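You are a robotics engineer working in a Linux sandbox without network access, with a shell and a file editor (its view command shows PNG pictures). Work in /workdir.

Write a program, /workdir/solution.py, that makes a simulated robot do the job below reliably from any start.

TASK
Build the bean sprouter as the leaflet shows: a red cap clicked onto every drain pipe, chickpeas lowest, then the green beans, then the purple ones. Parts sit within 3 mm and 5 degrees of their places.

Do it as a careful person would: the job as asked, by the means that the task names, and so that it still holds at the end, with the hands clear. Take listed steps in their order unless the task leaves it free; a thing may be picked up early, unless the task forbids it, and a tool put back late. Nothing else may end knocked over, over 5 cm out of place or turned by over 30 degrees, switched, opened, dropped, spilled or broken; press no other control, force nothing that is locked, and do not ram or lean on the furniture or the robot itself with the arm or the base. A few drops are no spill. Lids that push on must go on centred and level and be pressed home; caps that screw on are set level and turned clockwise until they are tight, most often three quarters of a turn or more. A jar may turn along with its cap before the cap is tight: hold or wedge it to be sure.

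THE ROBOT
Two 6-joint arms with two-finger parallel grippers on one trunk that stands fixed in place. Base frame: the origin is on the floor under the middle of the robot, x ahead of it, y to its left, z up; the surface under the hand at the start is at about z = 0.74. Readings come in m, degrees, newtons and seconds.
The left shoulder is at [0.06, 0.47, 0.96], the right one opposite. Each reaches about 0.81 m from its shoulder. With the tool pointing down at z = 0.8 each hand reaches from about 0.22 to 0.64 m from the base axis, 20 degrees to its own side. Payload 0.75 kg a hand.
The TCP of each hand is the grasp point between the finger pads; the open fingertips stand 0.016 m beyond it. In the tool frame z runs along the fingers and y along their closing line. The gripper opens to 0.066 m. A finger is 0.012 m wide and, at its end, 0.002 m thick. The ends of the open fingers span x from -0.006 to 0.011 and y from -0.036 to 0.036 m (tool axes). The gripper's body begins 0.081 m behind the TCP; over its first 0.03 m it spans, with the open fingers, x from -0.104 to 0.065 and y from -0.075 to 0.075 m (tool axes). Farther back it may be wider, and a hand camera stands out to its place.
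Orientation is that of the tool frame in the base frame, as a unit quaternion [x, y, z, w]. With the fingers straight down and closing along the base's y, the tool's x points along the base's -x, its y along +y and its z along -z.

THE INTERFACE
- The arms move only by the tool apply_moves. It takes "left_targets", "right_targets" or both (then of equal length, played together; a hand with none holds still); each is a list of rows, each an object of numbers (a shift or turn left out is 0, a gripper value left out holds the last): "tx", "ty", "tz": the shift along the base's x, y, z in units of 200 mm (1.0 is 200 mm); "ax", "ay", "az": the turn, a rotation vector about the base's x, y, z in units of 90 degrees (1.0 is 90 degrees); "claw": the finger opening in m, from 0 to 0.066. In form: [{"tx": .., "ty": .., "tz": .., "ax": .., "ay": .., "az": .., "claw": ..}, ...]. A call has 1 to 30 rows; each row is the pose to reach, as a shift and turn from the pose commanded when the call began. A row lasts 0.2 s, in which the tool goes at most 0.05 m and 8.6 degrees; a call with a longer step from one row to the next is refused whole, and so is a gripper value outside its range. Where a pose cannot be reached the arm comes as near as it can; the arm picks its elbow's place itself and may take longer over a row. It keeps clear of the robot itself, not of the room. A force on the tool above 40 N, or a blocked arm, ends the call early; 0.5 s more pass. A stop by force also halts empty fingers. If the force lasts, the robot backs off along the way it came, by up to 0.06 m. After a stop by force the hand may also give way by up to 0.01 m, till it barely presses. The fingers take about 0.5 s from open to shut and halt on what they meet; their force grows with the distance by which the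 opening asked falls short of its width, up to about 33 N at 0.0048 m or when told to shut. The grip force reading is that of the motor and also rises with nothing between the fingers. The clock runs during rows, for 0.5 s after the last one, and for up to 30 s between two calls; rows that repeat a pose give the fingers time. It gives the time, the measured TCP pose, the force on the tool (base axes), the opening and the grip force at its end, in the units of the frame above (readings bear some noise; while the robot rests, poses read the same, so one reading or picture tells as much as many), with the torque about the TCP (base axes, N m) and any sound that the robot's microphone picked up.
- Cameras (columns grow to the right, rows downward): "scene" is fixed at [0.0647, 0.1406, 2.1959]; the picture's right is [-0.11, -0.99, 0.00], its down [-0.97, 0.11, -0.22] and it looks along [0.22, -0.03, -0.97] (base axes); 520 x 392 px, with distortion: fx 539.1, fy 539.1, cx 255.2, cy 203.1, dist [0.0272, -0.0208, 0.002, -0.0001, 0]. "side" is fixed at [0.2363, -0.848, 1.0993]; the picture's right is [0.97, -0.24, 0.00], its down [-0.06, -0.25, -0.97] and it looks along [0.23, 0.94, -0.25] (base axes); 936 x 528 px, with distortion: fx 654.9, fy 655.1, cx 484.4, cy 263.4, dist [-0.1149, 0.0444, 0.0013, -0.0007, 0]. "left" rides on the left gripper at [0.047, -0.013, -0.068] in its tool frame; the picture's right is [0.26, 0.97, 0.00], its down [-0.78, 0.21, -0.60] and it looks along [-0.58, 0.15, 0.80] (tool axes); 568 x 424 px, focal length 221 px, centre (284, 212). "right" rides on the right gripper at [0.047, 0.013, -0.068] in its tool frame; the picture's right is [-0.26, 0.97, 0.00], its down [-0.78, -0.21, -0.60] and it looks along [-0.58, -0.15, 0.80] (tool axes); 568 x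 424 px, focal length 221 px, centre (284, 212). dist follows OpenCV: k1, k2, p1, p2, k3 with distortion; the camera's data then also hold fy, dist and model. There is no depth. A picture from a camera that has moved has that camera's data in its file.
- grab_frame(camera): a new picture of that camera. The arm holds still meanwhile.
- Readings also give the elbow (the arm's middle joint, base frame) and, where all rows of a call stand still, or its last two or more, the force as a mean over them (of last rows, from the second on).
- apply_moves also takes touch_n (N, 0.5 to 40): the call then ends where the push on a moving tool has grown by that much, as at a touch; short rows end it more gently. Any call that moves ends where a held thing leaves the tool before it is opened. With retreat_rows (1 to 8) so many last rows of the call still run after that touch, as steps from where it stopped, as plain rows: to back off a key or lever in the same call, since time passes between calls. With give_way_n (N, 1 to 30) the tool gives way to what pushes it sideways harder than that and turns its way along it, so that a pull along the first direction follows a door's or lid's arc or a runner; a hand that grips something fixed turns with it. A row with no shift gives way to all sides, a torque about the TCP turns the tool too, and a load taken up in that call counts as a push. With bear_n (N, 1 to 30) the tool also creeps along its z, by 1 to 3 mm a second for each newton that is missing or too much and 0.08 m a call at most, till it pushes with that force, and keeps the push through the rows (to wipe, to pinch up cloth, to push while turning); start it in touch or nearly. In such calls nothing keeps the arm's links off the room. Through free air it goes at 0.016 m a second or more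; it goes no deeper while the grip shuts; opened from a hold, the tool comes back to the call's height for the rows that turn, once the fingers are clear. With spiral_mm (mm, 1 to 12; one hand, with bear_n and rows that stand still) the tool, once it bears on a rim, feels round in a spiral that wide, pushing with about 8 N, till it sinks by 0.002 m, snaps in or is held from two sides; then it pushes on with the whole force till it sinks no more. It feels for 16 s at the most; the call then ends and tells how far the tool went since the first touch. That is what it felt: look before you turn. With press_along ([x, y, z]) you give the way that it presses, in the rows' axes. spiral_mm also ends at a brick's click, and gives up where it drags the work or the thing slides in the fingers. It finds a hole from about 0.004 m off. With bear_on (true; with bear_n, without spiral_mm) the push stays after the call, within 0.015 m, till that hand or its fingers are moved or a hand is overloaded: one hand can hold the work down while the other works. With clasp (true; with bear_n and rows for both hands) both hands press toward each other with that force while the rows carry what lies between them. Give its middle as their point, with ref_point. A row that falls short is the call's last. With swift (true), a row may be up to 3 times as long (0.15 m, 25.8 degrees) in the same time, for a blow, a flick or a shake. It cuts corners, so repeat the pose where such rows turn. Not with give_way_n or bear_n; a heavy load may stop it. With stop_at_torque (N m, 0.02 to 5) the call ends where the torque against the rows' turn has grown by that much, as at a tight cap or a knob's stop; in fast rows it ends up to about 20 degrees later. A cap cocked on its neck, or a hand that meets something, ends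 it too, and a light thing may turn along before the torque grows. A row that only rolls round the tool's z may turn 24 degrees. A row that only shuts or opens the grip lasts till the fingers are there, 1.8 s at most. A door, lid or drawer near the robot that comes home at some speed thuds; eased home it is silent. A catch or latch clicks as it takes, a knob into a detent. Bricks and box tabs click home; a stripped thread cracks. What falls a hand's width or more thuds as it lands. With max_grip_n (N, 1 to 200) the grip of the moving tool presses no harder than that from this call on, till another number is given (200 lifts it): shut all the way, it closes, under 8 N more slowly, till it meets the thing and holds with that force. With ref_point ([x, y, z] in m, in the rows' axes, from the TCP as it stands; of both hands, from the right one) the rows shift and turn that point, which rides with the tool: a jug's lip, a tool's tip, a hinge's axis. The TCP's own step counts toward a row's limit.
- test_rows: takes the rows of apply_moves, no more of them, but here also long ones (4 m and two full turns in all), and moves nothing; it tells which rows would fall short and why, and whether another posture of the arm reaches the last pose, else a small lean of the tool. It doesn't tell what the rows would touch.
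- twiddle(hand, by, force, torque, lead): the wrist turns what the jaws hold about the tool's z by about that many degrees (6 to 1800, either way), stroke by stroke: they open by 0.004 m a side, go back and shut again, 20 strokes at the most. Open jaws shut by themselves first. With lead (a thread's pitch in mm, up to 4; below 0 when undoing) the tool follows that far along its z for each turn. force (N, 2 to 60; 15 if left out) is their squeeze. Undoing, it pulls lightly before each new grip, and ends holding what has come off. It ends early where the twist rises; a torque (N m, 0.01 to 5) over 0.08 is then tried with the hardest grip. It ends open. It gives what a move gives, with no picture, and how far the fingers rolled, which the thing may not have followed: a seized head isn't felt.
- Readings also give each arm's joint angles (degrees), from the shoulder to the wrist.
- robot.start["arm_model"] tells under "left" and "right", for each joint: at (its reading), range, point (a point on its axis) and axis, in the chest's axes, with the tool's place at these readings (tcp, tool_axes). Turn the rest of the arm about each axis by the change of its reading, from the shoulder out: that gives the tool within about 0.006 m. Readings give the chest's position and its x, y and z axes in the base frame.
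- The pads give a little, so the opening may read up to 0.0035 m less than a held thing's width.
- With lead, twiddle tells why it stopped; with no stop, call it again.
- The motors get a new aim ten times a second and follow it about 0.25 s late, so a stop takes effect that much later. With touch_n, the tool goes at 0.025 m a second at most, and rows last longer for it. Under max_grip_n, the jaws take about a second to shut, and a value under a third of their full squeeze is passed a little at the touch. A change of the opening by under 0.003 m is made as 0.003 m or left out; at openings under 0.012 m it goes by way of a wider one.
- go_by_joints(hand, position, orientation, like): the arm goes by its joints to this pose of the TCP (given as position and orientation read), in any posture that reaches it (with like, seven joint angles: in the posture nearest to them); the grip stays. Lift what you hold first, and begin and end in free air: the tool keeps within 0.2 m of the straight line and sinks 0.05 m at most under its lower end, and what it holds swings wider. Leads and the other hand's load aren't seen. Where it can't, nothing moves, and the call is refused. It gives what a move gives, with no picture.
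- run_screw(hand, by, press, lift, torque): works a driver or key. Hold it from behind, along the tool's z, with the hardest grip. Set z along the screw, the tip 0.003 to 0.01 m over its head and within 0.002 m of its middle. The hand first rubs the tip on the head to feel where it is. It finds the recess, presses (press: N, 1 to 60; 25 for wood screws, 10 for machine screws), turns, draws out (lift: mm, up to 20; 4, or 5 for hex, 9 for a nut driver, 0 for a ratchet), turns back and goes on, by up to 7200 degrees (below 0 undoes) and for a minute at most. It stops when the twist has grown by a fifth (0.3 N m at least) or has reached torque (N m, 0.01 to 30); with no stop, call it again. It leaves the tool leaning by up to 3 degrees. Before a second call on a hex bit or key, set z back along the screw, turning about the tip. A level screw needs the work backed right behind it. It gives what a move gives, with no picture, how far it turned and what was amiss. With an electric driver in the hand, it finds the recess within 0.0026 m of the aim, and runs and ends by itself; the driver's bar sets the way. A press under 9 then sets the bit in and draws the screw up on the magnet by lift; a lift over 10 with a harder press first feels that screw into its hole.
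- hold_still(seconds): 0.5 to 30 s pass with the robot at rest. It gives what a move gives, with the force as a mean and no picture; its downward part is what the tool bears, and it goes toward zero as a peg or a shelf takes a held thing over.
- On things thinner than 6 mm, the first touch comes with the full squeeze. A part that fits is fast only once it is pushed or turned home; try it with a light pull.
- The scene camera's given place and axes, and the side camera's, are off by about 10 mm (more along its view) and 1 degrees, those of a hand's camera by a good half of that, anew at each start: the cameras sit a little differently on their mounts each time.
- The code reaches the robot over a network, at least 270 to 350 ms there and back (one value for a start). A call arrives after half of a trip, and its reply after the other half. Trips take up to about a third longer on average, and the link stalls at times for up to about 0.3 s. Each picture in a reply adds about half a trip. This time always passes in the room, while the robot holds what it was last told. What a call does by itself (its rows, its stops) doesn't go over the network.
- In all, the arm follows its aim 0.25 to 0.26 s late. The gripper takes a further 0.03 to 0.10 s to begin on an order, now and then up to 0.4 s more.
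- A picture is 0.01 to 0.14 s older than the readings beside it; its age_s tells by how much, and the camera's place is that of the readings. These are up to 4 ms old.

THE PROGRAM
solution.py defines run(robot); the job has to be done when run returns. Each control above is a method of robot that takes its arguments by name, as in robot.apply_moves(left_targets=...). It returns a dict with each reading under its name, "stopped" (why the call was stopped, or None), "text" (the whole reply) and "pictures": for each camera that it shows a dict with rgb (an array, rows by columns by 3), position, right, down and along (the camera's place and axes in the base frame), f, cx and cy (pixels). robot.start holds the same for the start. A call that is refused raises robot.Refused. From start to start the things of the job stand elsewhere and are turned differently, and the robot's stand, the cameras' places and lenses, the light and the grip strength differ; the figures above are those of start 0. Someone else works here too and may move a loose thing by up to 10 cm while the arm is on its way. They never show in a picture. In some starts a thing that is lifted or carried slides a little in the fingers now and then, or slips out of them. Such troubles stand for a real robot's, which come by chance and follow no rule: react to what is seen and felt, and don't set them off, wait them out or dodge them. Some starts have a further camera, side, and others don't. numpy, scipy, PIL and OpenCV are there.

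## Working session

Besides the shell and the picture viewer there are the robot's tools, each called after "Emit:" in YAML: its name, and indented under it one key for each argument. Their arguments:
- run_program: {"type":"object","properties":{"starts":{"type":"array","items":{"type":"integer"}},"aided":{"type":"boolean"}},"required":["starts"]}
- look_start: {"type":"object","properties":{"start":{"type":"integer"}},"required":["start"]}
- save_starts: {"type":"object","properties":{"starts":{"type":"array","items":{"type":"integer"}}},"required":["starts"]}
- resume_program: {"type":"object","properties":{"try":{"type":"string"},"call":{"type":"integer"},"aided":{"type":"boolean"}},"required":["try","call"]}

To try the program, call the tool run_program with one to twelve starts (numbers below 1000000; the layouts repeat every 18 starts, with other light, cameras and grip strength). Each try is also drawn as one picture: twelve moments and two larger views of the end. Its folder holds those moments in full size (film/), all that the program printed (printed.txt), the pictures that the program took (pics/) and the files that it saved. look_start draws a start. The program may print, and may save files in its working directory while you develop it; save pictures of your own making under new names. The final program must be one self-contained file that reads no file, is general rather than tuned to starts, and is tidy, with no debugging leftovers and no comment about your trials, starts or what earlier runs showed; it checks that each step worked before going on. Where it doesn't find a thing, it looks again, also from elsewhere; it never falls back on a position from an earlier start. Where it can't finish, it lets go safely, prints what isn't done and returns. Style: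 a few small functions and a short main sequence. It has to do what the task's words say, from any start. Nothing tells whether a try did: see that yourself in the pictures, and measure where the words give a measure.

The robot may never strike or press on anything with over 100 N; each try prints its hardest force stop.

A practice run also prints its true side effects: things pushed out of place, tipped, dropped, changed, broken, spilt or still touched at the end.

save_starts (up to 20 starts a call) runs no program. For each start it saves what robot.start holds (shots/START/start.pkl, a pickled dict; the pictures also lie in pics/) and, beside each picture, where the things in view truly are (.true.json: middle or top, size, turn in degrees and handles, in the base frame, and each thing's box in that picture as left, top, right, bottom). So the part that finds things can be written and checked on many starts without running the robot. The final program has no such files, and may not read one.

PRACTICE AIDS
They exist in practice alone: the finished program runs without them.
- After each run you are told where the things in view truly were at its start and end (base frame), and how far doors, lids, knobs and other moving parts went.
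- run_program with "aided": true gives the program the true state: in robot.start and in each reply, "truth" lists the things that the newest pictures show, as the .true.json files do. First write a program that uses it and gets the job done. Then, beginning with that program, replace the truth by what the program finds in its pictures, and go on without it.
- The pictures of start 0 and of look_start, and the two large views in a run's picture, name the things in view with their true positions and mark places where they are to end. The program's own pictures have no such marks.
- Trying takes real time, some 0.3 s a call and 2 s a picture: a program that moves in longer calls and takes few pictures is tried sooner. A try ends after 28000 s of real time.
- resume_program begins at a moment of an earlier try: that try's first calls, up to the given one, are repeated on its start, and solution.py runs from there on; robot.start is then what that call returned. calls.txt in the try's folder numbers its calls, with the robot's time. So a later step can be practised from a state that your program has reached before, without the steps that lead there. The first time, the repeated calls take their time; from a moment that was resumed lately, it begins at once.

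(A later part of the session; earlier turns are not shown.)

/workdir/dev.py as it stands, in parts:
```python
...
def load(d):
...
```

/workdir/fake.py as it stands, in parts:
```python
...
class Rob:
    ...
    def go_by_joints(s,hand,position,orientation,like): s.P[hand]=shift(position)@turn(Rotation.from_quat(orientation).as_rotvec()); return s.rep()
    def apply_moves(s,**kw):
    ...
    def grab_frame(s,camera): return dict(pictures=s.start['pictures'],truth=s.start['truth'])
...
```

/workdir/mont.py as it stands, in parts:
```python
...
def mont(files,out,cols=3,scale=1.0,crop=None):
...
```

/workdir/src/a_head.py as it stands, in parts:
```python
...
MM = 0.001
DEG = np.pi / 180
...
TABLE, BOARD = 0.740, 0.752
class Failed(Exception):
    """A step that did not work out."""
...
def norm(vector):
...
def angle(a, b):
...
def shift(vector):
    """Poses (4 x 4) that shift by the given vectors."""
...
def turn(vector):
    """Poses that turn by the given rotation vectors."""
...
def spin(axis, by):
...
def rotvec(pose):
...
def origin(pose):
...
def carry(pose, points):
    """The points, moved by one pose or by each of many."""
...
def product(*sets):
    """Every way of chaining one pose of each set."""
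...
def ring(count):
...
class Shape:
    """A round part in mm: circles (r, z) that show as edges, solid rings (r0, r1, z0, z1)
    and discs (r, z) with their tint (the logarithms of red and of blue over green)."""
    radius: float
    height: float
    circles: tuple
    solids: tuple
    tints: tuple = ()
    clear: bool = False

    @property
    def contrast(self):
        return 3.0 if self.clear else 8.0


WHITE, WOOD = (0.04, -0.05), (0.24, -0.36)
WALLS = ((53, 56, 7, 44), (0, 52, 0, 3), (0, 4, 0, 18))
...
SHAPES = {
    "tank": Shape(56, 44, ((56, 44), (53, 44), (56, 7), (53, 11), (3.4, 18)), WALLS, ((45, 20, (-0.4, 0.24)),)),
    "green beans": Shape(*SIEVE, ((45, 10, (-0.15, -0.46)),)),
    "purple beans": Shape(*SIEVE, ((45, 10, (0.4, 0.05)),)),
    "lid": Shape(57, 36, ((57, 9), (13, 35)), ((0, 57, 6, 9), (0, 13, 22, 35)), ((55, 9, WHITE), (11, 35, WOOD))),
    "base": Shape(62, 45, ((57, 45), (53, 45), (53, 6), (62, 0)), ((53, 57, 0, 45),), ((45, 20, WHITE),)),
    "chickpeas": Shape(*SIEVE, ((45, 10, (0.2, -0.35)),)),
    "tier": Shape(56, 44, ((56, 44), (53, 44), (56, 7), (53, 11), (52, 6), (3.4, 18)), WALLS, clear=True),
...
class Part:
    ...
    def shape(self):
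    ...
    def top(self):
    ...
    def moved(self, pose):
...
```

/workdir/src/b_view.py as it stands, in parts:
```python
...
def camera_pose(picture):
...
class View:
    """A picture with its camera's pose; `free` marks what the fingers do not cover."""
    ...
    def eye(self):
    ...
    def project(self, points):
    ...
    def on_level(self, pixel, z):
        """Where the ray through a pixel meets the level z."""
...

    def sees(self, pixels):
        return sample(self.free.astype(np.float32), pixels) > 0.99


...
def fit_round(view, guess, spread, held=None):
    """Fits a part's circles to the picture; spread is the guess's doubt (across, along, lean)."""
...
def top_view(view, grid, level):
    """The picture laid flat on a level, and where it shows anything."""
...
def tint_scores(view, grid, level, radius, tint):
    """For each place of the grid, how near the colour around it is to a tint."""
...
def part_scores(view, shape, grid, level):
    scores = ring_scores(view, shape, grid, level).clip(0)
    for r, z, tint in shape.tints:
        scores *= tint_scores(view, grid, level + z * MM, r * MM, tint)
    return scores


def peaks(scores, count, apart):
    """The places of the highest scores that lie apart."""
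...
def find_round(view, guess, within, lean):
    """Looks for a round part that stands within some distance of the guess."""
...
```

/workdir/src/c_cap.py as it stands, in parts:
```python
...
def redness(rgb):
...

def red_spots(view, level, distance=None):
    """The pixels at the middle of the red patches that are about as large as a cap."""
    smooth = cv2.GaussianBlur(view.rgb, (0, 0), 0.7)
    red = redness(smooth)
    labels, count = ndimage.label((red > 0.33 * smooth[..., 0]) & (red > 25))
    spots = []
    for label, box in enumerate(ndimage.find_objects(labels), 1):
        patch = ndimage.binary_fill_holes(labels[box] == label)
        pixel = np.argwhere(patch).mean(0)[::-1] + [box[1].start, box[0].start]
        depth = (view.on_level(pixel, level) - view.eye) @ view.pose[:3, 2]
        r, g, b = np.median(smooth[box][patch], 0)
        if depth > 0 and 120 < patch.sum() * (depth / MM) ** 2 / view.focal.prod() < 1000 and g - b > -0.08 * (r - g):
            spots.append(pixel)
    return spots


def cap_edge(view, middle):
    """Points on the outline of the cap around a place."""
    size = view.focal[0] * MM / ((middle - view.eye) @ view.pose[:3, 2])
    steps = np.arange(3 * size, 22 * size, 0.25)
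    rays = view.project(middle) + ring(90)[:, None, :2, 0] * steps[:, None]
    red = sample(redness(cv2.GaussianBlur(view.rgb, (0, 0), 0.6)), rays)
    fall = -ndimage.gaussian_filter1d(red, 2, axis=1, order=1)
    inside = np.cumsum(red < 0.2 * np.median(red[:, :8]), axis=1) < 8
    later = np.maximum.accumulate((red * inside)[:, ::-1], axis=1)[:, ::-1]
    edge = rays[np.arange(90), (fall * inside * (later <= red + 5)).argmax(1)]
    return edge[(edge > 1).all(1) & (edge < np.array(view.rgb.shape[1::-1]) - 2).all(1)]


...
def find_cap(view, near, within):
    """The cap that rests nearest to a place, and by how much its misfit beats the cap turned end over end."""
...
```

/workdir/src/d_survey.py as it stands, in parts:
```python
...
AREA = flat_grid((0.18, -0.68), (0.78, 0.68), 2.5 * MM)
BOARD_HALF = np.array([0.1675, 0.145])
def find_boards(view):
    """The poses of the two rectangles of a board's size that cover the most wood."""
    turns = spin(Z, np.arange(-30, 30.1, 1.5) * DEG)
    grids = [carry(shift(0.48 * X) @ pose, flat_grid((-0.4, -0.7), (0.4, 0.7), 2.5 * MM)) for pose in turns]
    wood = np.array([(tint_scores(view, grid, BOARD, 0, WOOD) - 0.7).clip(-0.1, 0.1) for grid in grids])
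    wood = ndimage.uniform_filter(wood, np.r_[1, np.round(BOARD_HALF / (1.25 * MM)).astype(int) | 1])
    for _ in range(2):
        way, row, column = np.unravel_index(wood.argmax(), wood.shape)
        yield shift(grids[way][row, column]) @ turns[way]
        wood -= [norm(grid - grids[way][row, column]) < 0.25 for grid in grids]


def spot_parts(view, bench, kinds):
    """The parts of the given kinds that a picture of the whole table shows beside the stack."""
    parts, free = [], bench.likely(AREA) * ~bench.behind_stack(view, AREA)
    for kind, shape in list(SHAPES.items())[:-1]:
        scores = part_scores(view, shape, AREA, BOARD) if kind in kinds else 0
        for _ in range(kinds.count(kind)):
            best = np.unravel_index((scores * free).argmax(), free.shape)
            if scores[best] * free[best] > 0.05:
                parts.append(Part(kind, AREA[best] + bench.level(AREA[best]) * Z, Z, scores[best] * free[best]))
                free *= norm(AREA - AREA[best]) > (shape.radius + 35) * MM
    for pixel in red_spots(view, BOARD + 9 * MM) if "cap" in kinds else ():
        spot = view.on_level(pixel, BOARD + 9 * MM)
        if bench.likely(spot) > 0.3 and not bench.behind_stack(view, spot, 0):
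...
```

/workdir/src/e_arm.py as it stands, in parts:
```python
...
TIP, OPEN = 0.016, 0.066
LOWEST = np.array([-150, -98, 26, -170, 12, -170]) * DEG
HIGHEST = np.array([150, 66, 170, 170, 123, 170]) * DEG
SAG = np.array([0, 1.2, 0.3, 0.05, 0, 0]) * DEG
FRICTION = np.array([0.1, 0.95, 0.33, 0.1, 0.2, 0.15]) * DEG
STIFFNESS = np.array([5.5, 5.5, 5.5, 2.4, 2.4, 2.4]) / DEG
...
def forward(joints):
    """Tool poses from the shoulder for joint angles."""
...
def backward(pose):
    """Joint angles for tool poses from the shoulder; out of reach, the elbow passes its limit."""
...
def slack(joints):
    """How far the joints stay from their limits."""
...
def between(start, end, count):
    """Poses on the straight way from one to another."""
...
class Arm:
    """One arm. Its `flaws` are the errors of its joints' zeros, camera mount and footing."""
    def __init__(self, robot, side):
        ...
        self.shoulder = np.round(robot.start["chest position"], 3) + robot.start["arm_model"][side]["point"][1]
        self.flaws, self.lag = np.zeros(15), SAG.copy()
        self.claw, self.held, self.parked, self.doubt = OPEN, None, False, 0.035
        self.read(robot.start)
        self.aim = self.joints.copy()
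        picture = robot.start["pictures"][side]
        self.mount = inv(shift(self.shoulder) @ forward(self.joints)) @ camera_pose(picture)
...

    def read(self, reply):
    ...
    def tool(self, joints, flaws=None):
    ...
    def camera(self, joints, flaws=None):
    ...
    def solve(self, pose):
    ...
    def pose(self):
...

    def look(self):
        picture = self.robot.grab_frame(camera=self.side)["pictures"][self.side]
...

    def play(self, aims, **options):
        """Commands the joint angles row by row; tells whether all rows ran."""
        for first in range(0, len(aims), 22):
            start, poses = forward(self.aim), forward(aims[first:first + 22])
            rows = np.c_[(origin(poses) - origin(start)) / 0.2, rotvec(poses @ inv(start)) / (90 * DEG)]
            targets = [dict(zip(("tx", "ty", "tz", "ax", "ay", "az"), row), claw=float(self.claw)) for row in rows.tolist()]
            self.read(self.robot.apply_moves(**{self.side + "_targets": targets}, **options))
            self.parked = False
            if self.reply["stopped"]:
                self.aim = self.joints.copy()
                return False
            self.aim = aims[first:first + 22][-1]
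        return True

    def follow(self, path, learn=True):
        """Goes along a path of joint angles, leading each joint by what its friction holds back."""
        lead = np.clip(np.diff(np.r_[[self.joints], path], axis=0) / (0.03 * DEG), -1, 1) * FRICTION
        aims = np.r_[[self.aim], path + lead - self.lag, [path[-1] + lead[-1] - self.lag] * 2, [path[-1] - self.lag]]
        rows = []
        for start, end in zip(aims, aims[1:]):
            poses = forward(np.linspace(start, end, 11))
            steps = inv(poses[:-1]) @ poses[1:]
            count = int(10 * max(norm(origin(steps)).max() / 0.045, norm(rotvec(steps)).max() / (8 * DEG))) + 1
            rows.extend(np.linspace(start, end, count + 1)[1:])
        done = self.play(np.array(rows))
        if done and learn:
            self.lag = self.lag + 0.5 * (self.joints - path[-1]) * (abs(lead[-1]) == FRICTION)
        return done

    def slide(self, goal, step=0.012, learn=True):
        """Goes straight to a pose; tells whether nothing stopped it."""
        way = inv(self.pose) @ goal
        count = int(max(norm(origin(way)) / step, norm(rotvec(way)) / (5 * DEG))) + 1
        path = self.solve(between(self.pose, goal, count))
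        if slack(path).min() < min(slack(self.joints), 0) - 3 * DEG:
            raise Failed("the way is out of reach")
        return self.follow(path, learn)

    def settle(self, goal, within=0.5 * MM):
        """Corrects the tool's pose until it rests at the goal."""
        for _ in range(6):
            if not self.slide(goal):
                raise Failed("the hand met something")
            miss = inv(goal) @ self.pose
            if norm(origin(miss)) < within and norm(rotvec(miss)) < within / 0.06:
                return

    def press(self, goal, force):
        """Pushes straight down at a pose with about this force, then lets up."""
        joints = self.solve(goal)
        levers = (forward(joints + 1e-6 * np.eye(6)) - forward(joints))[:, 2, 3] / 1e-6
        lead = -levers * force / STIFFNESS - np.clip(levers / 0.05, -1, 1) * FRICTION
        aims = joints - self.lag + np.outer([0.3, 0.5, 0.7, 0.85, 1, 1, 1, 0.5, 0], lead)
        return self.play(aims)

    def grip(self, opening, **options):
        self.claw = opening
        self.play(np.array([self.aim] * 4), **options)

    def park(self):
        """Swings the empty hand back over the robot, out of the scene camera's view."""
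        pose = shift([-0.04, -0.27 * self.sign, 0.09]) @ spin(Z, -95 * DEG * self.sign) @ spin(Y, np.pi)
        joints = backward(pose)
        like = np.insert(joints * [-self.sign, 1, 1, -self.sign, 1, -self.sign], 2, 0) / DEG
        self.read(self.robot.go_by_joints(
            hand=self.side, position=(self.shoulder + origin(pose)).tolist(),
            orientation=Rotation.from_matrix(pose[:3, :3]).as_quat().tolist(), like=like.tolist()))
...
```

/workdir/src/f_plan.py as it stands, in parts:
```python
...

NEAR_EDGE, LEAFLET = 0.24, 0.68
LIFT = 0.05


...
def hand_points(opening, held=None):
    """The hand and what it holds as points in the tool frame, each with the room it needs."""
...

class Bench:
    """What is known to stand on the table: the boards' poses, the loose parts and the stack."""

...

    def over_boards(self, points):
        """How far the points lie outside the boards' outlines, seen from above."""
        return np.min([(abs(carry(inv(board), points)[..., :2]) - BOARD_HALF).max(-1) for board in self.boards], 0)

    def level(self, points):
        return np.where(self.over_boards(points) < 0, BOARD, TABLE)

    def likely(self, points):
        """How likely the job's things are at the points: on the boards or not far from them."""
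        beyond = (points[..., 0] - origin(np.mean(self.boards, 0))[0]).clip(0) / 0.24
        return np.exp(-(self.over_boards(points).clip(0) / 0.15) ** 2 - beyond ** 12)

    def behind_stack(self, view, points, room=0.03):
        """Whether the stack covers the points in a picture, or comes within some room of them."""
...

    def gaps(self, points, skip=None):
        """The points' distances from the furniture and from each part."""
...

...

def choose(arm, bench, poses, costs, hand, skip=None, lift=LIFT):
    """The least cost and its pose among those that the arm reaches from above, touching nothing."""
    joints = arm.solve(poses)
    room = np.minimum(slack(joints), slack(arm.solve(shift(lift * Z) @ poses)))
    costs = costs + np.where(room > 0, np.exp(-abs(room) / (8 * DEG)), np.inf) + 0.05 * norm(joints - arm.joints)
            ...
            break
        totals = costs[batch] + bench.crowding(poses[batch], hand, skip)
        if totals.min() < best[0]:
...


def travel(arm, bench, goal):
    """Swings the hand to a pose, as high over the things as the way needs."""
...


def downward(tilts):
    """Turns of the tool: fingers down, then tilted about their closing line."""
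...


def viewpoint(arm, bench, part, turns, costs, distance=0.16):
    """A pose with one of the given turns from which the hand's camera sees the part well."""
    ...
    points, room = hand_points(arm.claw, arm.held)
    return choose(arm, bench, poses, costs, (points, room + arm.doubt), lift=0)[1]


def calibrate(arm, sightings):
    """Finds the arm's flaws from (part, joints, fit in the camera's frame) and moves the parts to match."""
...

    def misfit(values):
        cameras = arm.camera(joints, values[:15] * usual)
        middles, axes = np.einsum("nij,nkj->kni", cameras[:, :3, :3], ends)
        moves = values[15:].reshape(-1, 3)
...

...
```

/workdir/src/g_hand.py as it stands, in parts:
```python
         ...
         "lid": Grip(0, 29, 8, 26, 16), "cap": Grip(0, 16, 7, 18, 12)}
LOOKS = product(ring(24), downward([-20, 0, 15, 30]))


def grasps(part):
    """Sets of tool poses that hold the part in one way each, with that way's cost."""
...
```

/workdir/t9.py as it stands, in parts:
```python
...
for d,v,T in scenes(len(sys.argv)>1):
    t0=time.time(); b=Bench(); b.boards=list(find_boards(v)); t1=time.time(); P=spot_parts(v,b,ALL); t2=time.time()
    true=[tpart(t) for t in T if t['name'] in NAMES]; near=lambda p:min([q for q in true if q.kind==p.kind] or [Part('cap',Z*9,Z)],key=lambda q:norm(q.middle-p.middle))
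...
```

```bash
cd /workdir && python3 - <<'E'
s=open('src/a_head.py').read()
s=s.replace("WHITE, WOOD = (0.04, -0.05), (0.24, -0.36)","WHITE, WOOD = (0.01, -0.03), (0.22, -0.33)").replace("(-0.4, 0.24)","(-0.42, 0.25)").replace("(-0.15, -0.46)),)","(-0.18, -0.44)),), rough=True").replace("(0.4, 0.05)),)","(0.37, 0.06)),), rough=True").replace("(0.2, -0.35)),)","(0.17, -0.33)),), rough=True").replace("    clear: bool = False\n","    clear: bool = False\n    rough: bool = False\n")
open('src/a_head.py','w').write(s)
s=open('src/b_view.py').read()
s=s.replace('''        scores *= tint_scores(view, grid, level + z * MM, r * MM, tint)
''','''        scores *= tint_scores(view, grid, level + z * MM, r * MM, tint)
    if shape.rough:
        slopes = norm(np.stack(np.gradient(top_view(view, grid, level + 10 * MM)[0][..., 1]), -1))
        scores *= np.minimum(cv2.blur(np.minimum(slopes / 4, 1), (27, 27)) / 0.6, 1)
''')
s=s.replace('''    def sees(self''','''    def balanced(self):
        """Takes the colour cast off the picture, going by its pale patches."""
        bright = self.rgb.max(2)
        pale = (np.ptp(self.rgb, axis=2) < 0.25 * bright) & (bright > 120) & (bright < 250)
        white = np.median(self.rgb[pale], 0) if pale.any() else np.ones(3)
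        self.rgb = self.rgb * np.float32(white[1] / white)
        return self

    def sees(self''')
open('src/b_view.py','w').write(s)
s=open('src/f_plan.py').read()
a=s.index('    def over_boards'); b=s.index('    def behind_stack')
s=s[:a]+'''    def over_boards(self, points):
        return np.min([outside(board, points) for board in self.boards], 0)

    def level(self, points):
        return np.where(self.over_boards(points) < 0, BOARD, TABLE)

    def likely(self, points):
        """How likely the job's things are at the points: on or between the boards, or not far off."""
        middle = shift(origin(np.mean(self.boards, 0)))
        away = np.minimum(self.over_boards(points), outside(middle, points)).clip(0)
        return np.exp(-(away / 0.15) ** 2 - ((points[..., 0] - middle[0, 3]).clip(0) / 0.23) ** 12)

'''+s[b:]
s=s.replace('''class Bench:''','''def outside(board, points):
    """How far the points lie outside a board's outline, seen from above."""
    return (abs(carry(inv(board), points)[..., :2]) - BOARD_HALF).max(-1)


class Bench:''')
open('src/f_plan.py','w').write(s)
s=open('src/d_survey.py').read()
s=s.replace("- 0.7).clip","- 0.6).clip").replace('''        scores = part_scores(view, shape, AREA, BOARD) if kind in kinds else 0
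''','''        scores = part_scores(view, shape, AREA, BOARD) if kind in kinds else 0
        scores *= np.where(bench.over_boards(AREA) < 0, 0.6, 1) if kind == "base" else 1
''')
open('src/d_survey.py','w').write(s)
s=open('t9.py').read()
s=s.replace("t0=time.time();","v.balanced(); t0=time.time();").replace("Q={}","Q={}; ims=[]").replace("    be=[]","""    be=[]
    odd=[p.middle for p,e in zip(P,err) if e>20 and p.kind=='cap']+[np.r_[np.array([np.real,np.imag])[0]((complex(*q.middle[:2])-c[1])/c[0]),np.imag((complex(*q.middle[:2])-c[1])/c[0]),.76] for q in true if q.kind=='cap' and abs(np.polyval(c,z)-complex(*q.middle[:2])).min()>.02]
    for o in odd: ims.append(cv2.resize(cv2.getRectSubPix(v.rgb[...,::-1].clip(0,255).astype(np.uint8),(41,41),tuple(v.project(o))),None,fx=6,fy=6,interpolation=0))""")
s+="\nif ims: mont(ims,'v/m.png',6)\n"
open('t9.py','w').write(s)
E
python3 t9.py
```

```text
_start37 13 max 5 bad [] board [ 1.6 -1.2  1.1  0.8] 3.6 3.0
_start38 13 max 7 bad [] board [ 2.1 -0.1  2.1 -0.1] 3.9 1.9
_start39 13 max 7 bad [('cap', 63, 1.0)] board [2.  0.4 2.3 1.4] 2.6 1.3
_start40 13 max 9 bad [] board [7.5 0.2 4.4 1.7] 2.9 1.4
_start41 14 max 5 bad [('cap', 267, 0.66)] board [4.1 1.3 0.9 1.8] 3.0 1.4
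_start42 13 max 5 bad [] board [ 0.9  1.6  0.4 -1.4] 3.2 1.3
_start43 13 max 12 bad [] board [ 0.8  0.7  1.  -0.8] 3.8 1.7
_start45 13 max 5 bad [('chickpeas', 536, 0.49)] board [ 0.5 -0.9  3.1  0.1] 3.4 1.6
_start47 13 max 4 bad [] board [ 3.6 -0.1  0.7  1.4] 3.4 1.4
_start48 14 max 6 bad [('cap', 283, 0.74)] board [ 0.6 -0.4  1.1 -0.4] 3.4 1.8
_start49 13 max 5 bad [] board [ 2.9  1.1  1.6 -1.9] 5.2 2.6
_start50 12 max 8 bad [] board [2.6 0.1 0.4 1.1] 3.1 2.0
8_start0 13 max 6 bad [] board [ 1.2 -0.   1.7  1.5] 4.5 1.7
_start10 12 max 4 bad [('chickpeas', 385, 0.55)] board [1.2 0.  1.4 0. ] 3.4 1.6
{'false base': [0.28, 0.44, 0.59], 'false tank': [0.02, 0.03, 0.05], 'false lid': [0.17, 0.23, 0.29], 'false chickpeas': [0.29, 0.38, 0.53], 'false green beans': [0.09, 0.11, 0.14], 'false purple beans': [0.13, 0.16, 0.2], 'false tier': [0.35, 0.43, 0.5], 'tank': [0.82, 0.88, 0.94], 'green beans': [0.66, 0.74, 0.81], 'purple beans': [0.76, 0.8, 0.81], 'lid': [0.67, 0.82, 0.9], 'base': [0.71, 0.78, 0.86], 'chickpeas': [0.48, 0.55, 0.66], 'tier': [0.47, 0.66, 0.79], 'cap': [0.66, 1.0, 1.0]}
```

View /workdir/v/m.png

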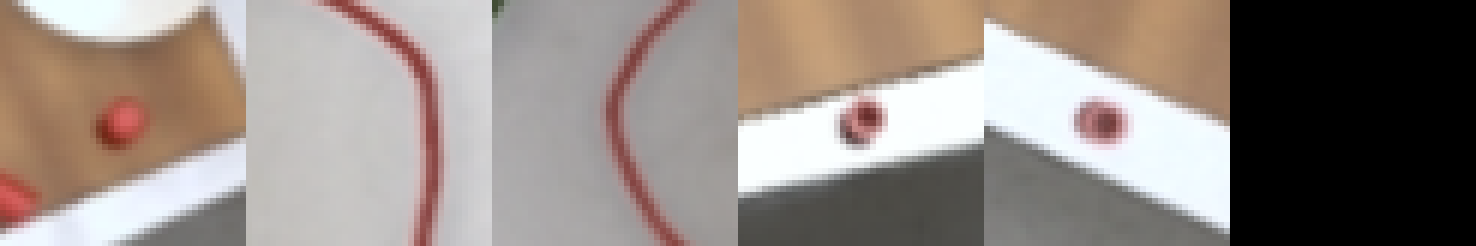

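```bash
cd /workdir && python3 - <<'E'
s=open('src/c_cap.py').read()
a=s.index('def red_spots'); b=s.index('def cap_edge')
s=s[:a]+'''def red_spots(view, level):
    """The pixels at the middle of the compact red patches that are about as large as a cap."""
    smooth = cv2.GaussianBlur(view.rgb, (0, 0), 0.7)
    red = redness(smooth)
    labels, _ = ndimage.label((red > 0.2 * smooth[..., 0]) & (red > 20))
    spots = []
    for label, box in enumerate(ndimage.find_objects(labels), 1):
        patch = ndimage.binary_fill_holes(labels[box] == label)
        pixels = np.argwhere(patch)[:, ::-1] + [box[1].start, box[0].start]
        pixel = pixels.mean(0)
        size = (view.on_level(pixel, level) - view.eye) @ view.pose[:3, 2] / MM / view.focal[0]
        r, g, b = np.median(smooth[box][patch], 0)
        compact = np.mean(norm(pixels - pixel) ** 2) < 0.3 * len(pixels)
        if size > 0 and 150 < len(pixels) * size ** 2 < 1100 and compact and g - b > -0.12 * (r - g):
            spots.append(pixel)
    return spots


'''+s[b:]
open('src/c_cap.py','w').write(s)
s=open('src/b_view.py').read()
a=s.index('        slopes = norm(np.stack(np.gradient(top_view'); b=s.index('    return scores\n\n\ndef peaks')
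s=s[:a]+'''        corners = cv2.cornerMinEigenVal(np.log(top_view(view, grid, level + 10 * MM)[0][..., 1] + 5), 3)
        scores *= cv2.blur(np.minimum(np.sqrt(abs(corners)) / 0.02, 1), (27, 27))
'''+s[b:]
open('src/b_view.py','w').write(s)
E
python3 t9.py
```

```text
_start37 13 max 5 bad [] board [ 1.8 -1.2  1.2  0.8] 2.9 1.8
_start38 13 max 7 bad [] board [ 2.1 -0.1  2.  -0.1] 2.7 1.7
_start39 13 max 7 bad [('cap', 64, 1.0)] board [1.9 0.4 2.2 1.4] 3.6 1.7
_start40 13 max 9 bad [] board [7.5 0.2 4.4 1.7] 3.3 1.9
_start41 13 max 5 bad [] board [4.  1.3 0.9 1.8] 3.0 1.6
_start42 13 max 6 bad [] board [ 0.9  1.6  0.6 -1.4] 3.2 1.6
_start43 13 max 12 bad [] board [ 0.9  0.7  1.  -0.8] 3.0 1.5
_start45 13 max 6 bad [] board [ 0.5 -0.9  2.8  0.1] 4.3 2.5
_start47 13 max 4 bad [] board [ 3.6 -0.   0.7  1.5] 4.4 2.0
_start48 13 max 6 bad [] board [ 0.6 -0.4  1.1 -0.4] 2.7 1.6
_start49 13 max 5 bad [] board [ 2.9  1.1  1.5 -1.9] 5.0 2.8
_start50 13 max 8 bad [] board [2.6 0.1 0.5 1.1] 3.9 2.9
8_start0 13 max 6 bad [] board [ 1.1 -0.   1.6  1.5] 4.1 2.2
_start10 13 max 4 bad [] board [1.1 0.  1.2 0. ] 4.7 1.6
{'false base': [0.28, 0.44, 0.59], 'false tank': [0.02, 0.03, 0.05], 'false lid': [0.17, 0.23, 0.29], 'false chickpeas': [0.16, 0.25, 0.38], 'false green beans': [0.09, 0.11, 0.14], 'false purple beans': [0.08, 0.1, 0.15], 'false tier': [0.35, 0.41, 0.5], 'tank': [0.82, 0.88, 0.94], 'green beans': [0.66, 0.74, 0.81], 'purple beans': [0.76, 0.8, 0.81], 'lid': [0.67, 0.82, 0.9], 'base': [0.71, 0.78, 0.86], 'chickpeas': [0.48, 0.54, 0.66], 'tier': [0.47, 0.66, 0.79], 'cap': [0.95, 1.0, 1.0]}
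```

```bash
cd /workdir
python3 - <<'E'
import json,numpy as np,glob,pickle
for k in range(18):
    T=json.load(open(f'shots/{k}/pics/000_scene.true.json'))['things']
    for j in (k+18,):
        T2=json.load(open(f'shots/{j}/pics/000_scene.true.json'))['things']
        for t in T2:
            if not any(u['name']==t['name'] and np.allclose(u['centre'],t['centre'],atol=.01) for u in T): T.append(t)
    b=[t for t in T if 'base' in t['name']][0]
    print(k,'base',b['centre'][:2],'caps',[(*t['centre'],t['tilt']) for t in T if 'cap' in t['name']],'tilted',[(t['name'][:12],t['tilt']) for t in T if t['tilt']>1 and 'cap' not in t['name']])
E
cat runs/012_start0/printed.txt | cut -c1-250 | head -20
```

```text
0 base [0.481, 0.062] caps [(0.311, 0.32, 0.761, 90), (0.299, 0.262, 0.761, 90), (0.337, -0.159, 0.761, 90), (0.258, -0.159, 0.749, 89)] tilted []
1 base [0.511, 0.06] caps [(0.297, 0.374, 0.761, 90), (0.293, 0.303, 0.761, 90), (0.283, -0.206, 0.761, 90), (0.325, -0.352, 0.749, 90)] tilted [('sprouter tie', 11)]
2 base [0.55, 0.061] caps [(0.301, 0.249, 0.761, 90), (0.31, 0.321, 0.761, 90), (0.303, -0.224, 0.761, 90), (0.264, -0.314, 0.749, 89)] tilted [('sprouter tie', 13)]
3 base [0.557, 0.115] caps [(0.491, 0.37, 0.761, 90), (0.44, 0.384, 0.761, 90), (0.336, -0.13, 0.761, 90), (0.344, -0.192, 0.764, 0)] tilted [('sprouter tie', 11)]
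4 base [0.571, 0.056] caps [(0.543, 0.366, 0.761, 89), (0.31, 0.309, 0.761, 89), (0.332, -0.336, 0.749, 90), (0.476, -0.34, 0.749, 90)] tilted [('sprouter tie', 10)]
dict_keys(['stopped', 'text', 't', 'left_position', 'left_orientation', 'left_force', 'left_moment', 'left_gripper_width', 'left_gripper_force', 'left_joint angles', 'left_elbow', 'right_position', 'right_orientation', 'right_force', 'right_moment', 
   call 1 apply_moves stopped: None [] [("left joints allow a turn about the tool's z of", [30.0, -310.0])]
   10 1 res [-0.03  0.13  0.16] [ 0.11 -0.12 -0.  ] foot z 782.0 F [-1.1, 2.8, 10.4] [-0.75, 1.93, 10.32] 0.0168
[-0.06 -1.88 -0.79  0.22  0.04 -0.15] [0.01, -0.07, 0.01]
   call 2 apply_moves stopped: None [] [("left joints allow a turn about the tool's z of", [30.0, -310.0])]
   off 2 res [ 0.12 -1.38  2.78] [ 0.1  -0.1  -0.04] foot z 784.6 F [-3.1, 5.3, -0.1] [-2.92, 4.82, -0.58] 0.0168
[('base', [0.344, 0.063, 0.762], 0), ('tier', [0.345, 0.061, 0.802], 1), (' cap', [0.346, 0.061, 0.799], 2), ('flet', [0.774, 0.079, 0.873], 0)]
   call 4 apply_moves stopped: None ['heard: snap'] [("left joints allow a turn about the tool's z of", [30.0, -310.0]), ('heard', 'snap')]
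   20 4 res [ 0.18 -0.89 -1.01] [ 0.12 -0.01 -0.01] foot z 780.8 F [3.5, -3.8, 17.9] [2.01, -2.47, 17.34] 0.0168
[-0.07 -2.46 -1.63  0.14  0.17 -0.11] [0.14, 0.02, -0.01]
   call 5 apply_moves stopped: None [] [("left joints allow a turn about the tool's z of", [30.0, -310.0])]
   off 5 res [-0.02 -1.19 -1.01] [ 0.11 -0.01 -0.12] foot z 780.8 F [-0.3, 2.4, -0.4] [-0.95, 1.8, 1.14] 0.0168
[('base', [0.345, 0.063, 0.762], 0), ('tier', [0.345, 0.062, 0.801], 0), (' cap', [0.345, 0.062, 0.795], 0), ('flet', [0.774, 0.079, 0.873], 0)]
   call 7 apply_moves stopped: None [] [("left joints allow a turn about the tool's z of", [30.0, -310.0])]
   30 7 res [-0.37 -0.76 -2.12] [-0.   -0.12 -0.09] foot z 779.7 F [4.6, -6.2, 18.8] [5.48, -6.82, 20.06] 0.0168
[-0.12 -3.43 -1.74  0.19 -0.28 -0.07] [0.06, -0.03, 0.02]
   call 8 apply_moves stopped: None [] [("left joints allow a turn about the tool's z of", [30.0, -310.0])]
   off 8 res [-0.68 -0.96 -2.32] [-0.   -0.12 -0.09] foot z 779.5 F [1.5, -0.9, 1.8] [0.37, -1.27, 1.91] 0.0168
[('base', [0.345, 0.063, 0.762], 0), ('tier', [0.345, 0.062, 0.801], 0), (' cap', [0.345, 0.062, 0.795], 0), ('flet', [0.774, 0.079, 0.873], 0)]
   call 10 apply_moves stopped: None [] [("left joints allow a turn about the tool's z of", [30.0, -310.0])]Traceback (most recent call last):
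  File "<stdin>", line 9, in <module>
KeyError: 'tilt'
```

```bash
cd /workdir && python3 - <<'E'
import json,numpy as np,glob,pickle
for k in range(5,18):
    T=json.load(open(f'shots/{k}/pics/000_scene.true.json'))['things']
    for j in (k+18,):
        T2=json.load(open(f'shots/{j}/pics/000_scene.true.json'))['things']
        for t in T2:
            if not any(u['name']==t['name'] and np.allclose(u['centre'],t['centre'],atol=.01) for u in T): T.append(t)
    b=[t for t in T if 'base' in t['name']][0]
    print(k,'base',b['centre'][:2],'caps',[(*t['centre'],t.get('tilt')) for t in T if 'cap' in t['name']],'tilted',[(t['name'][:12],t['tilt']) for t in T if t.get('tilt',0)>1 and 'cap' not in t['name']])
E
```

```text
5 base [0.529, -0.141] caps [(0.391, 0.272, 0.749, 89), (0.306, 0.257, 0.749, 89), (0.547, -0.36, 0.761, 90), (0.298, -0.354, 0.761, 90)] tilted [('sprouter tie', 13)]
6 base [0.524, -0.034] caps [(0.302, 0.344, 0.761, 90), (0.31, 0.184, 0.761, 90), (0.355, -0.196, 0.761, 90), (0.322, -0.41, 0.761, 90)] tilted [('sprouter tie', 12)]
7 base [0.474, 0.069] caps [(0.382, 0.308, 0.761, 90), (0.413, 0.354, 0.761, 90), (0.295, -0.22, 0.761, 90), (0.3, -0.302, 0.761, 90)] tilted [('sprouter tie', 11), ('sprouter tie', 11)]
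8 base [0.485, 0.063] caps [(0.581, 0.471, 0.749, 90), (0.362, 0.23, 0.764, 0), (0.349, -0.128, 0.761, 90), (0.342, -0.277, 0.761, 90)] tilted []
9 base [0.544, -0.023] caps [(0.296, 0.23, 0.761, 90), (0.45, 0.229, 0.761, 90), (0.3, -0.29, 0.761, 90), (0.291, -0.196, 0.761, 90)] tilted []
10 base [0.612, -0.085] caps [(0.344, 0.33, 0.749, 89), (0.372, 0.062, 0.761, 90), (0.32, -0.292, 0.752, 180), (0.362, -0.41, 0.764, 0)] tilted []
11 base [0.489, 0.065] caps [(0.568, 0.471, 0.749, 90), (0.304, 0.305, 0.761, 90), (0.312, -0.1, 0.764, 0), (0.345, -0.343, 0.749, 90)] tilted []
12 base [0.497, -0.045] caps [(0.374, 0.371, 0.749, 90), (0.294, 0.228, 0.761, 90), (0.263, -0.251, 0.752, 0), (0.303, -0.447, 0.749, 89)] tilted []
13 base [0.544, 0.066] caps [(0.316, 0.356, 0.761, 90), (0.521, 0.352, 0.761, 90), (0.295, -0.102, 0.761, 90), (0.297, -0.25, 0.761, 90)] tilted [('sprouter tie', 10)]
14 base [0.536, -0.029] caps [(0.524, 0.374, 0.749, 90), (0.311, 0.112, 0.761, 90), (0.262, -0.351, 0.749, 89), (0.267, -0.264, 0.752, 180)] tilted []
15 base [0.559, 0.048] caps [(0.341, 0.467, 0.752, 0), (0.282, 0.267, 0.761, 90), (0.316, -0.121, 0.761, 90), (0.439, -0.368, 0.749, 89)] tilted []
16 base [0.533, 0.066] caps [(0.285, 0.44, 0.761, 86), (0.343, 0.331, 0.761, 89), (0.287, -0.127, 0.761, 90), (0.287, -0.276, 0.761, 90)] tilted []
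17 base [0.506, 0.071] caps [(0.292, 0.33, 0.761, 90), (0.293, 0.233, 0.761, 90), (0.262, -0.061, 0.749, 90), (0.311, -0.261, 0.764, 0)] tilted []
```

```bash
cd /workdir && python3 - <<'E'
s=open('src/e_arm.py').read()
a=s.index('    def play(self'); b=s.index('    def slide(self')
s=s[:a]+'''    def play(self, aims, **options):
        """Commands the joint angles one after the other; tells whether nothing stopped the arm."""
        rows = []
        for start, end in zip(np.r_[[self.aim], aims], aims):
            poses = forward(np.linspace(start, end, 11))
            steps = inv(poses[:-1]) @ poses[1:]
            count = int(10 * max(norm(origin(steps)).max() / 0.045, norm(rotvec(steps)).max() / (8 * DEG))) + 1
            rows.extend(np.linspace(start, end, count + 1)[1:])
        self.parked = False
        for batch in np.array_split(rows, len(rows) // 22 + 1):
            start, poses = forward(self.aim), forward(batch)
            moves = np.c_[(origin(poses) - origin(start)) / 0.2, rotvec(poses @ inv(start)) / (90 * DEG)]
            targets = [dict(zip(("tx", "ty", "tz", "ax", "ay", "az"), move), claw=float(self.claw))
                       for move in moves.tolist()]
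            self.read(self.robot.apply_moves(**{self.side + "_targets": targets}, **options))
            self.snapped |= "snap" in str(self.reply.get("heard"))
            self.aim = self.joints.copy() if self.reply["stopped"] else batch[-1]
            if self.reply["stopped"]:
                return False
        return True

    def follow(self, path, learn=True):
        """Goes along a path of joint angles, leading each joint by what its friction holds back."""
        lead = np.clip(np.diff(np.r_[[self.joints], path], axis=0) / (0.05 * DEG), -1, 1) * FRICTION
        if not self.play(np.r_[path + lead, [path[-1] + lead[-1]] * 2, [path[-1]]] - self.lag):
            raise Failed(f"the {self.side} arm was stopped: {self.reply['stopped']}")
        if learn:
            self.lag = self.lag + 0.5 * (self.joints - path[-1]) * (abs(lead[-1]) == FRICTION)

'''+s[b:]
a=s.index('    def slide(self')
s=s[:a]+'''    def slide(self, goal, step=0.012, learn=True):
        """Goes straight to a pose."""
        way = inv(self.pose) @ goal
        count = int(max(norm(origin(way)) / step, norm(rotvec(way)) / (5 * DEG))) + 1
        path = self.solve(between(self.pose, goal, count))
        if slack(path).min() < min(slack(self.joints), 0) - 3 * DEG:
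            raise Failed("the way is out of reach")
        self.follow(path, learn)

    def settle(self, goal, within):
        """Corrects the tool's pose until it rests near the goal; its height matters less."""
        for _ in range(5):
            miss = norm((origin(self.pose) - origin(goal)) * [1, 1, 0.6]), norm(rotvec(inv(goal) @ self.pose)) * 0.06
            if max(miss) < within:
                return
            self.slide(goal)

    def press(self, goal, force):
        """Pushes straight down at a pose with about this force, then lets up."""
        joints = self.solve(goal)
        levers = (forward(joints + 1e-6 * np.eye(6)) - forward(joints))[:, 2, 3] / 1e-6
        lead = -levers * force / STIFFNESS - np.clip(levers / 0.05, -1, 1) * FRICTION
        return self.play(joints - self.lag + np.outer([0.3, 0.5, 0.7, 0.85, 1, 1, 1, 0.5, 0], lead))

    def grip(self, opening):
        self.claw = opening
        self.play(np.array([self.aim] * 4))

    def park(self):
        """Swings the empty hand back over the robot, out of the scene camera's view."""
        pose = forward(self.home)
        like = np.insert(self.home * [-self.sign, 1, 1, -self.sign, 1, -self.sign], 2, 0) / DEG
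        self.read(self.robot.go_by_joints(
            hand=self.side, position=(self.shoulder + origin(pose)).tolist(),
            orientation=Rotation.from_matrix(pose[:3, :3]).as_quat().tolist(), like=like.tolist()))
        self.aim, self.lag, self.parked = self.home, SAG.copy(), True
'''
s=s.replace('''        self.flaws, self.lag = np.zeros(15), SAG.copy()
        self.claw, self.held, self.parked, self.doubt = OPEN, None, False, 0.035
''','''        self.home = backward(shift([-0.04, -0.27 * self.sign, 0.09]) @ spin(Z, -95 * DEG * self.sign) @ spin(Y, np.pi))
        self.flaws, self.lag, self.doubt = np.zeros(15), SAG.copy(), 0.03
        self.claw, self.held, self.parked, self.snapped = OPEN, None, False, False
''')
s=s.replace('''    def look(self):''','''    def reach(self, points):
        """How far the points are from the shoulder, seen from above."""
        return norm((points - self.shoulder)[..., :2])

    def look(self):''')
open('src/e_arm.py','w').write(s)

s=open('src/f_plan.py').read()
s=s.replace('''NEAR_EDGE, LEAFLET = 0.24, 0.68
LIFT = 0.05
''','''LEAFLET, TRUNK = 0.67, (0.19, 0.87)
CLUTTER = BOARD + 0.044
LIFT = 0.05
PEGS = np.array([[-0.145, 0.08, 0], [-0.145, -0.08, 0]])
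''')
a=s.index('class Bench:'); b=s.index('    def over_boards')
s=s[:a]+'''class Bench:
    """The arms, and what is known to stand on the table: boards, loose parts and the stack."""

    def __init__(self, robot):
        self.robot, self.arms = robot, [Arm(robot, "left"), Arm(robot, "right")]
        self.scene_flaw = np.eye(4)
        self.boards, self.loose, self.stack, self.phantoms = [], [], [], []

    @property
    def pegs(self):
        return np.concatenate([carry(board, PEGS) for board in self.boards]) * [1, 1, 0] + (BOARD + 4 * MM) * Z

'''+s[b:]
a=s.index('    def gaps(self'); b=s.index('def choose')
s=s[:a]+'''    def gaps(self, points, skip=None, floor=TABLE):
        """The points' distances from the furniture (the first four rows) and from each part."""
        x, z = points[..., 0], points[..., 2]
        gaps = [z - floor, np.maximum(self.over_boards(points) - 3 * MM, z - BOARD),
                LEAFLET + (z - TABLE) / 2 - x, np.maximum(x - TRUNK[0], z - TRUNK[1])]
        return np.array(gaps + [part.distance(points) for part in self.loose + self.stack if part is not skip])

    def crowding(self, poses, hand, skip=None, floor=TABLE):
        """A cost for the hand coming close to things at each pose, endless where it touches."""
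        points = carry(poses, hand[0])
        gaps = (self.gaps(points, skip, floor) - hand[1]).min(-1)
        pegs = norm(points[:, :, None] - self.pegs).min((1, 2)) - 5 * MM
        return np.where(gaps.min(0) > 0, np.exp(-abs(np.r_[gaps[2:], [pegs]]) / (6 * MM)).sum(0), np.inf)


'''+s[b:]
s=s.replace("def choose(arm, bench, poses, costs, hand, skip=None, lift=LIFT):","def choose(arm, bench, poses, costs, hand, skip=None, floor=TABLE):")
s=s.replace("room = np.minimum(slack(joints), slack(arm.solve(shift(lift * Z) @ poses)))","room = np.minimum(slack(joints), slack(arm.solve(shift(LIFT * (floor == TABLE) * Z) @ poses)))")
s=s.replace("bench.crowding(poses[batch], hand, skip)","bench.crowding(poses[batch], hand, skip, floor)")
a=s.index('def travel'); b=s.index('def downward')
s=s[:a]+'''def swing_over(arm, bench, goal):
    """Swings the hand to the joint angles, as high over the things as the way needs."""
    points, room = hand_points(arm.claw, arm.held)
    ends = arm.tool(np.array([arm.joints, goal]))
    for rise in np.arange(0, 0.3, 0.02):
        high = shift(np.outer(ends[:, 2, 3].min() + rise - ends[:, 2, 3], Z).clip(0)) @ ends
        high = arm.solve(high).clip(LOWEST, HIGHEST)
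        gaps = bench.gaps(carry(arm.tool(np.linspace(*high, 30)), points), floor=CLUTTER) - room
        if np.delete(gaps, 2, 0).min() > arm.doubt:
            break
    path = np.r_[np.linspace(arm.joints, high[0], 3)[1:], np.linspace(high[1], goal, 3)]
    path = path[abs(np.diff(np.r_[[arm.joints], path], axis=0)).max(1) > 1e-6]
    if len(path):
        arm.follow(path)


def put_away(arm, bench):
    if not arm.parked:
        arm.claw = OPEN
        swing_over(arm, bench, arm.home)
        arm.park()


def travel(arm, bench, goal):
    """Takes the hand to a pose while the other arm is out of the way."""
    if goal is None:
        raise Failed(f"the {arm.side} arm has no way to get there")
    for other in bench.arms:
        if other is not arm:
            put_away(other, bench)
    swing_over(arm, bench, arm.solve(goal))


'''+s[b:]
s=s.replace("return choose(arm, bench, poses, costs, (points, room + arm.doubt), lift=0)[1]","return choose(arm, bench, poses, costs, (points, room + arm.doubt), floor=CLUTTER)[1]")
s=s[:s.index('def calibrate')].rstrip()+'\n'
s=s.replace('''def viewpoint(''','''LOOKS = product(ring(24), downward([-20, 0, 15, 30]))


def viewpoint(''')
open('src/f_plan.py','w').write(s)
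E
cat > src/g_look.py <<'E'


# ---------------------------------------------------------------- looking and calibrating

FLAWS = np.r_[[3 * DEG] * 6, [6 * MM] * 3, [0.6 * DEG] * 3, [10 * MM] * 3]
SCENE_FLAWS = np.r_[[12 * MM] * 3, [1 * DEG] * 3]
ATTITUDES = ((0, 0), (0, 25), (-80, 0), (80, 0), (40, 30), (-40, 30),
             (130, 15), (-130, 15), (0, -20), (0, 0), (60, 15), (-60, 15))
GOOD = 0.45


def scene_view(bench):
    for arm in bench.arms:
        put_away(arm, bench)
    picture = bench.robot.grab_frame(camera="scene")["pictures"]["scene"]
    return View(picture, camera_pose(picture) @ bench.scene_flaw).balanced()


def adjust(bench, marks, sightings, scene):
    """Fits the flaws of the arms and of the scene camera to the sightings; gives the marks' places.
    A sighting is (arm, mark, joint angles, the mark as fitted in the camera's frame)."""
    middles = np.array([mark.middle for mark in marks])
    trust = np.array([50, 50, 1.5]) * MM

    def unpack(values):
        flaw = values[30:36] * SCENE_FLAWS
        return values[:30].reshape(2, 15) * FLAWS, shift(flaw[:3]) @ turn(flaw[3:]), values[36:].reshape(-1, 3) * trust

    def misfit(values):
        flaws, scene_flaw, moves = unpack(values)
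        places = middles + moves
        offs = [(scene.pixels(carry(inv(scene.pose @ scene_flaw), places)) - scene.project(middles)) / 1.0]
        for arm, flaw, (which, joints, ends) in zip(bench.arms, flaws, groups):
            if len(which):
                cameras = arm.camera(joints, flaw)
                seen, axes = np.einsum("nij,nkj->kni", cameras[:, :3, :3], ends)
                off = np.c_[(seen + origin(cameras) - places[which]) / (0.6 * MM), axes[:, :2] / (0.5 * DEG)]
                offs.append(off * 0.16 / norm(ends[:, :1]))
        return np.concatenate([(off / (1 + (off ** 2).mean(1, keepdims=True) / 4) ** 0.375).ravel()
                               for off in offs] + [values])

    groups = [[np.array(column) for column in zip(*rows)] or [[]] * 3 for rows in (
        [(marks.index(mark), joints, [seen.middle, seen.axis]) for by, mark, joints, seen in sightings if by is arm]
        for arm in bench.arms)]
    fit = least_squares(misfit, np.zeros(36 + middles.size), method="lm")
    flaws, bench.scene_flaw, moves = unpack(fit.x)
    for arm, flaw in zip(bench.arms, flaws):
        arm.flaws = flaw
    return [replace(mark, foot=mark.foot + move) for mark, move in zip(marks, moves)]


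def calibrate(bench, scene):
    """Looks at the opaque round parts from many sides to learn where the hands truly are."""
    marks = [part for part in bench.loose if part.shape.tints]
    places, sightings = marks, []
    for arm in bench.arms:
        near = np.argsort([arm.reach(mark.foot) - 0.2 * (mark.kind == "base") for mark in marks])[:3]
        near, count = [index for index in near if arm.reach(marks[index].foot) < 0.8], 0
        for number, (yaw, tilt) in enumerate(ATTITUDES * 2 if near else ()):
            index = near[(number + number // len(ATTITUDES)) % len(near)]
            ahead = places[index].foot - arm.shoulder
            wanted = spin(Z, np.arctan2(ahead[1], ahead[0]) + yaw * DEG) @ downward(tilt)
            goal = viewpoint(arm, bench, places[index], LOOKS, 1.5 * norm(rotvec(LOOKS @ inv(wanted))), 0.17)
            if goal is None or count == len(ATTITUDES):
                continue
            travel(arm, bench, goal)
            view = arm.look()
            fit = find_round(view, places[index], 0.08 / (1 + count), 6 * DEG)
            if fit.quality > GOOD:
                sightings.append((arm, marks[index], view.joints, fit.moved(inv(view.pose))))
                places, count = adjust(bench, marks, sightings, scene), count + 1
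        if count < 6:
            raise Failed(f"the {arm.side} camera does not make out the parts")
    for arm in bench.arms:
        arm.doubt = 0.012


def refit(arm, bench, part, within):
    """Fits the part in a new picture from where the hand is; tells whether it is there."""
    view = arm.look()
    if part.kind == "cap":
        levels = [TABLE, BOARD] if part.foot[2] < CLUTTER - 15 * MM else []
        fit = find_cap(view, part.middle, within, levels or [min(part.foot[2], part.top[2])])
    elif within > 0.01:
        fit = find_round(view, part, within, 7 * DEG)
    else:
        fit = fit_round(view, part, (within, 3 * MM, 3 * DEG))
    if fit is None or fit.quality < GOOD:
        return False
    part.foot, part.axis, part.quality = fit.foot, fit.axis, fit.quality
    return True


def locate(bench, part, within, arm=None):
    """Looks at the part with a hand's camera, if need be from several sides; tells whether it is there."""
    arm = arm or min(bench.arms, key=lambda arm: arm.reach(part.foot))
    arm.claw, costs = OPEN, 0.3 * angle(LOOKS[:, :3, 2], -Z)
    for distance in (0.13, 0.16) if part.kind == "cap" else (0.16, 0.2):
        travel(arm, bench, viewpoint(arm, bench, part, LOOKS, costs, distance))
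        if refit(arm, bench, part, within):
            return True
        costs = costs + (norm(rotvec(LOOKS @ inv(arm.pose))) < 60 * DEG)
    return False
E
git -C /workdir status >/dev/null 2>&1 || (cd /workdir && git init -q . 2>/dev/null; echo init $?); mv src/g_hand.py src/h_hand.py
```

```text
init 127
```

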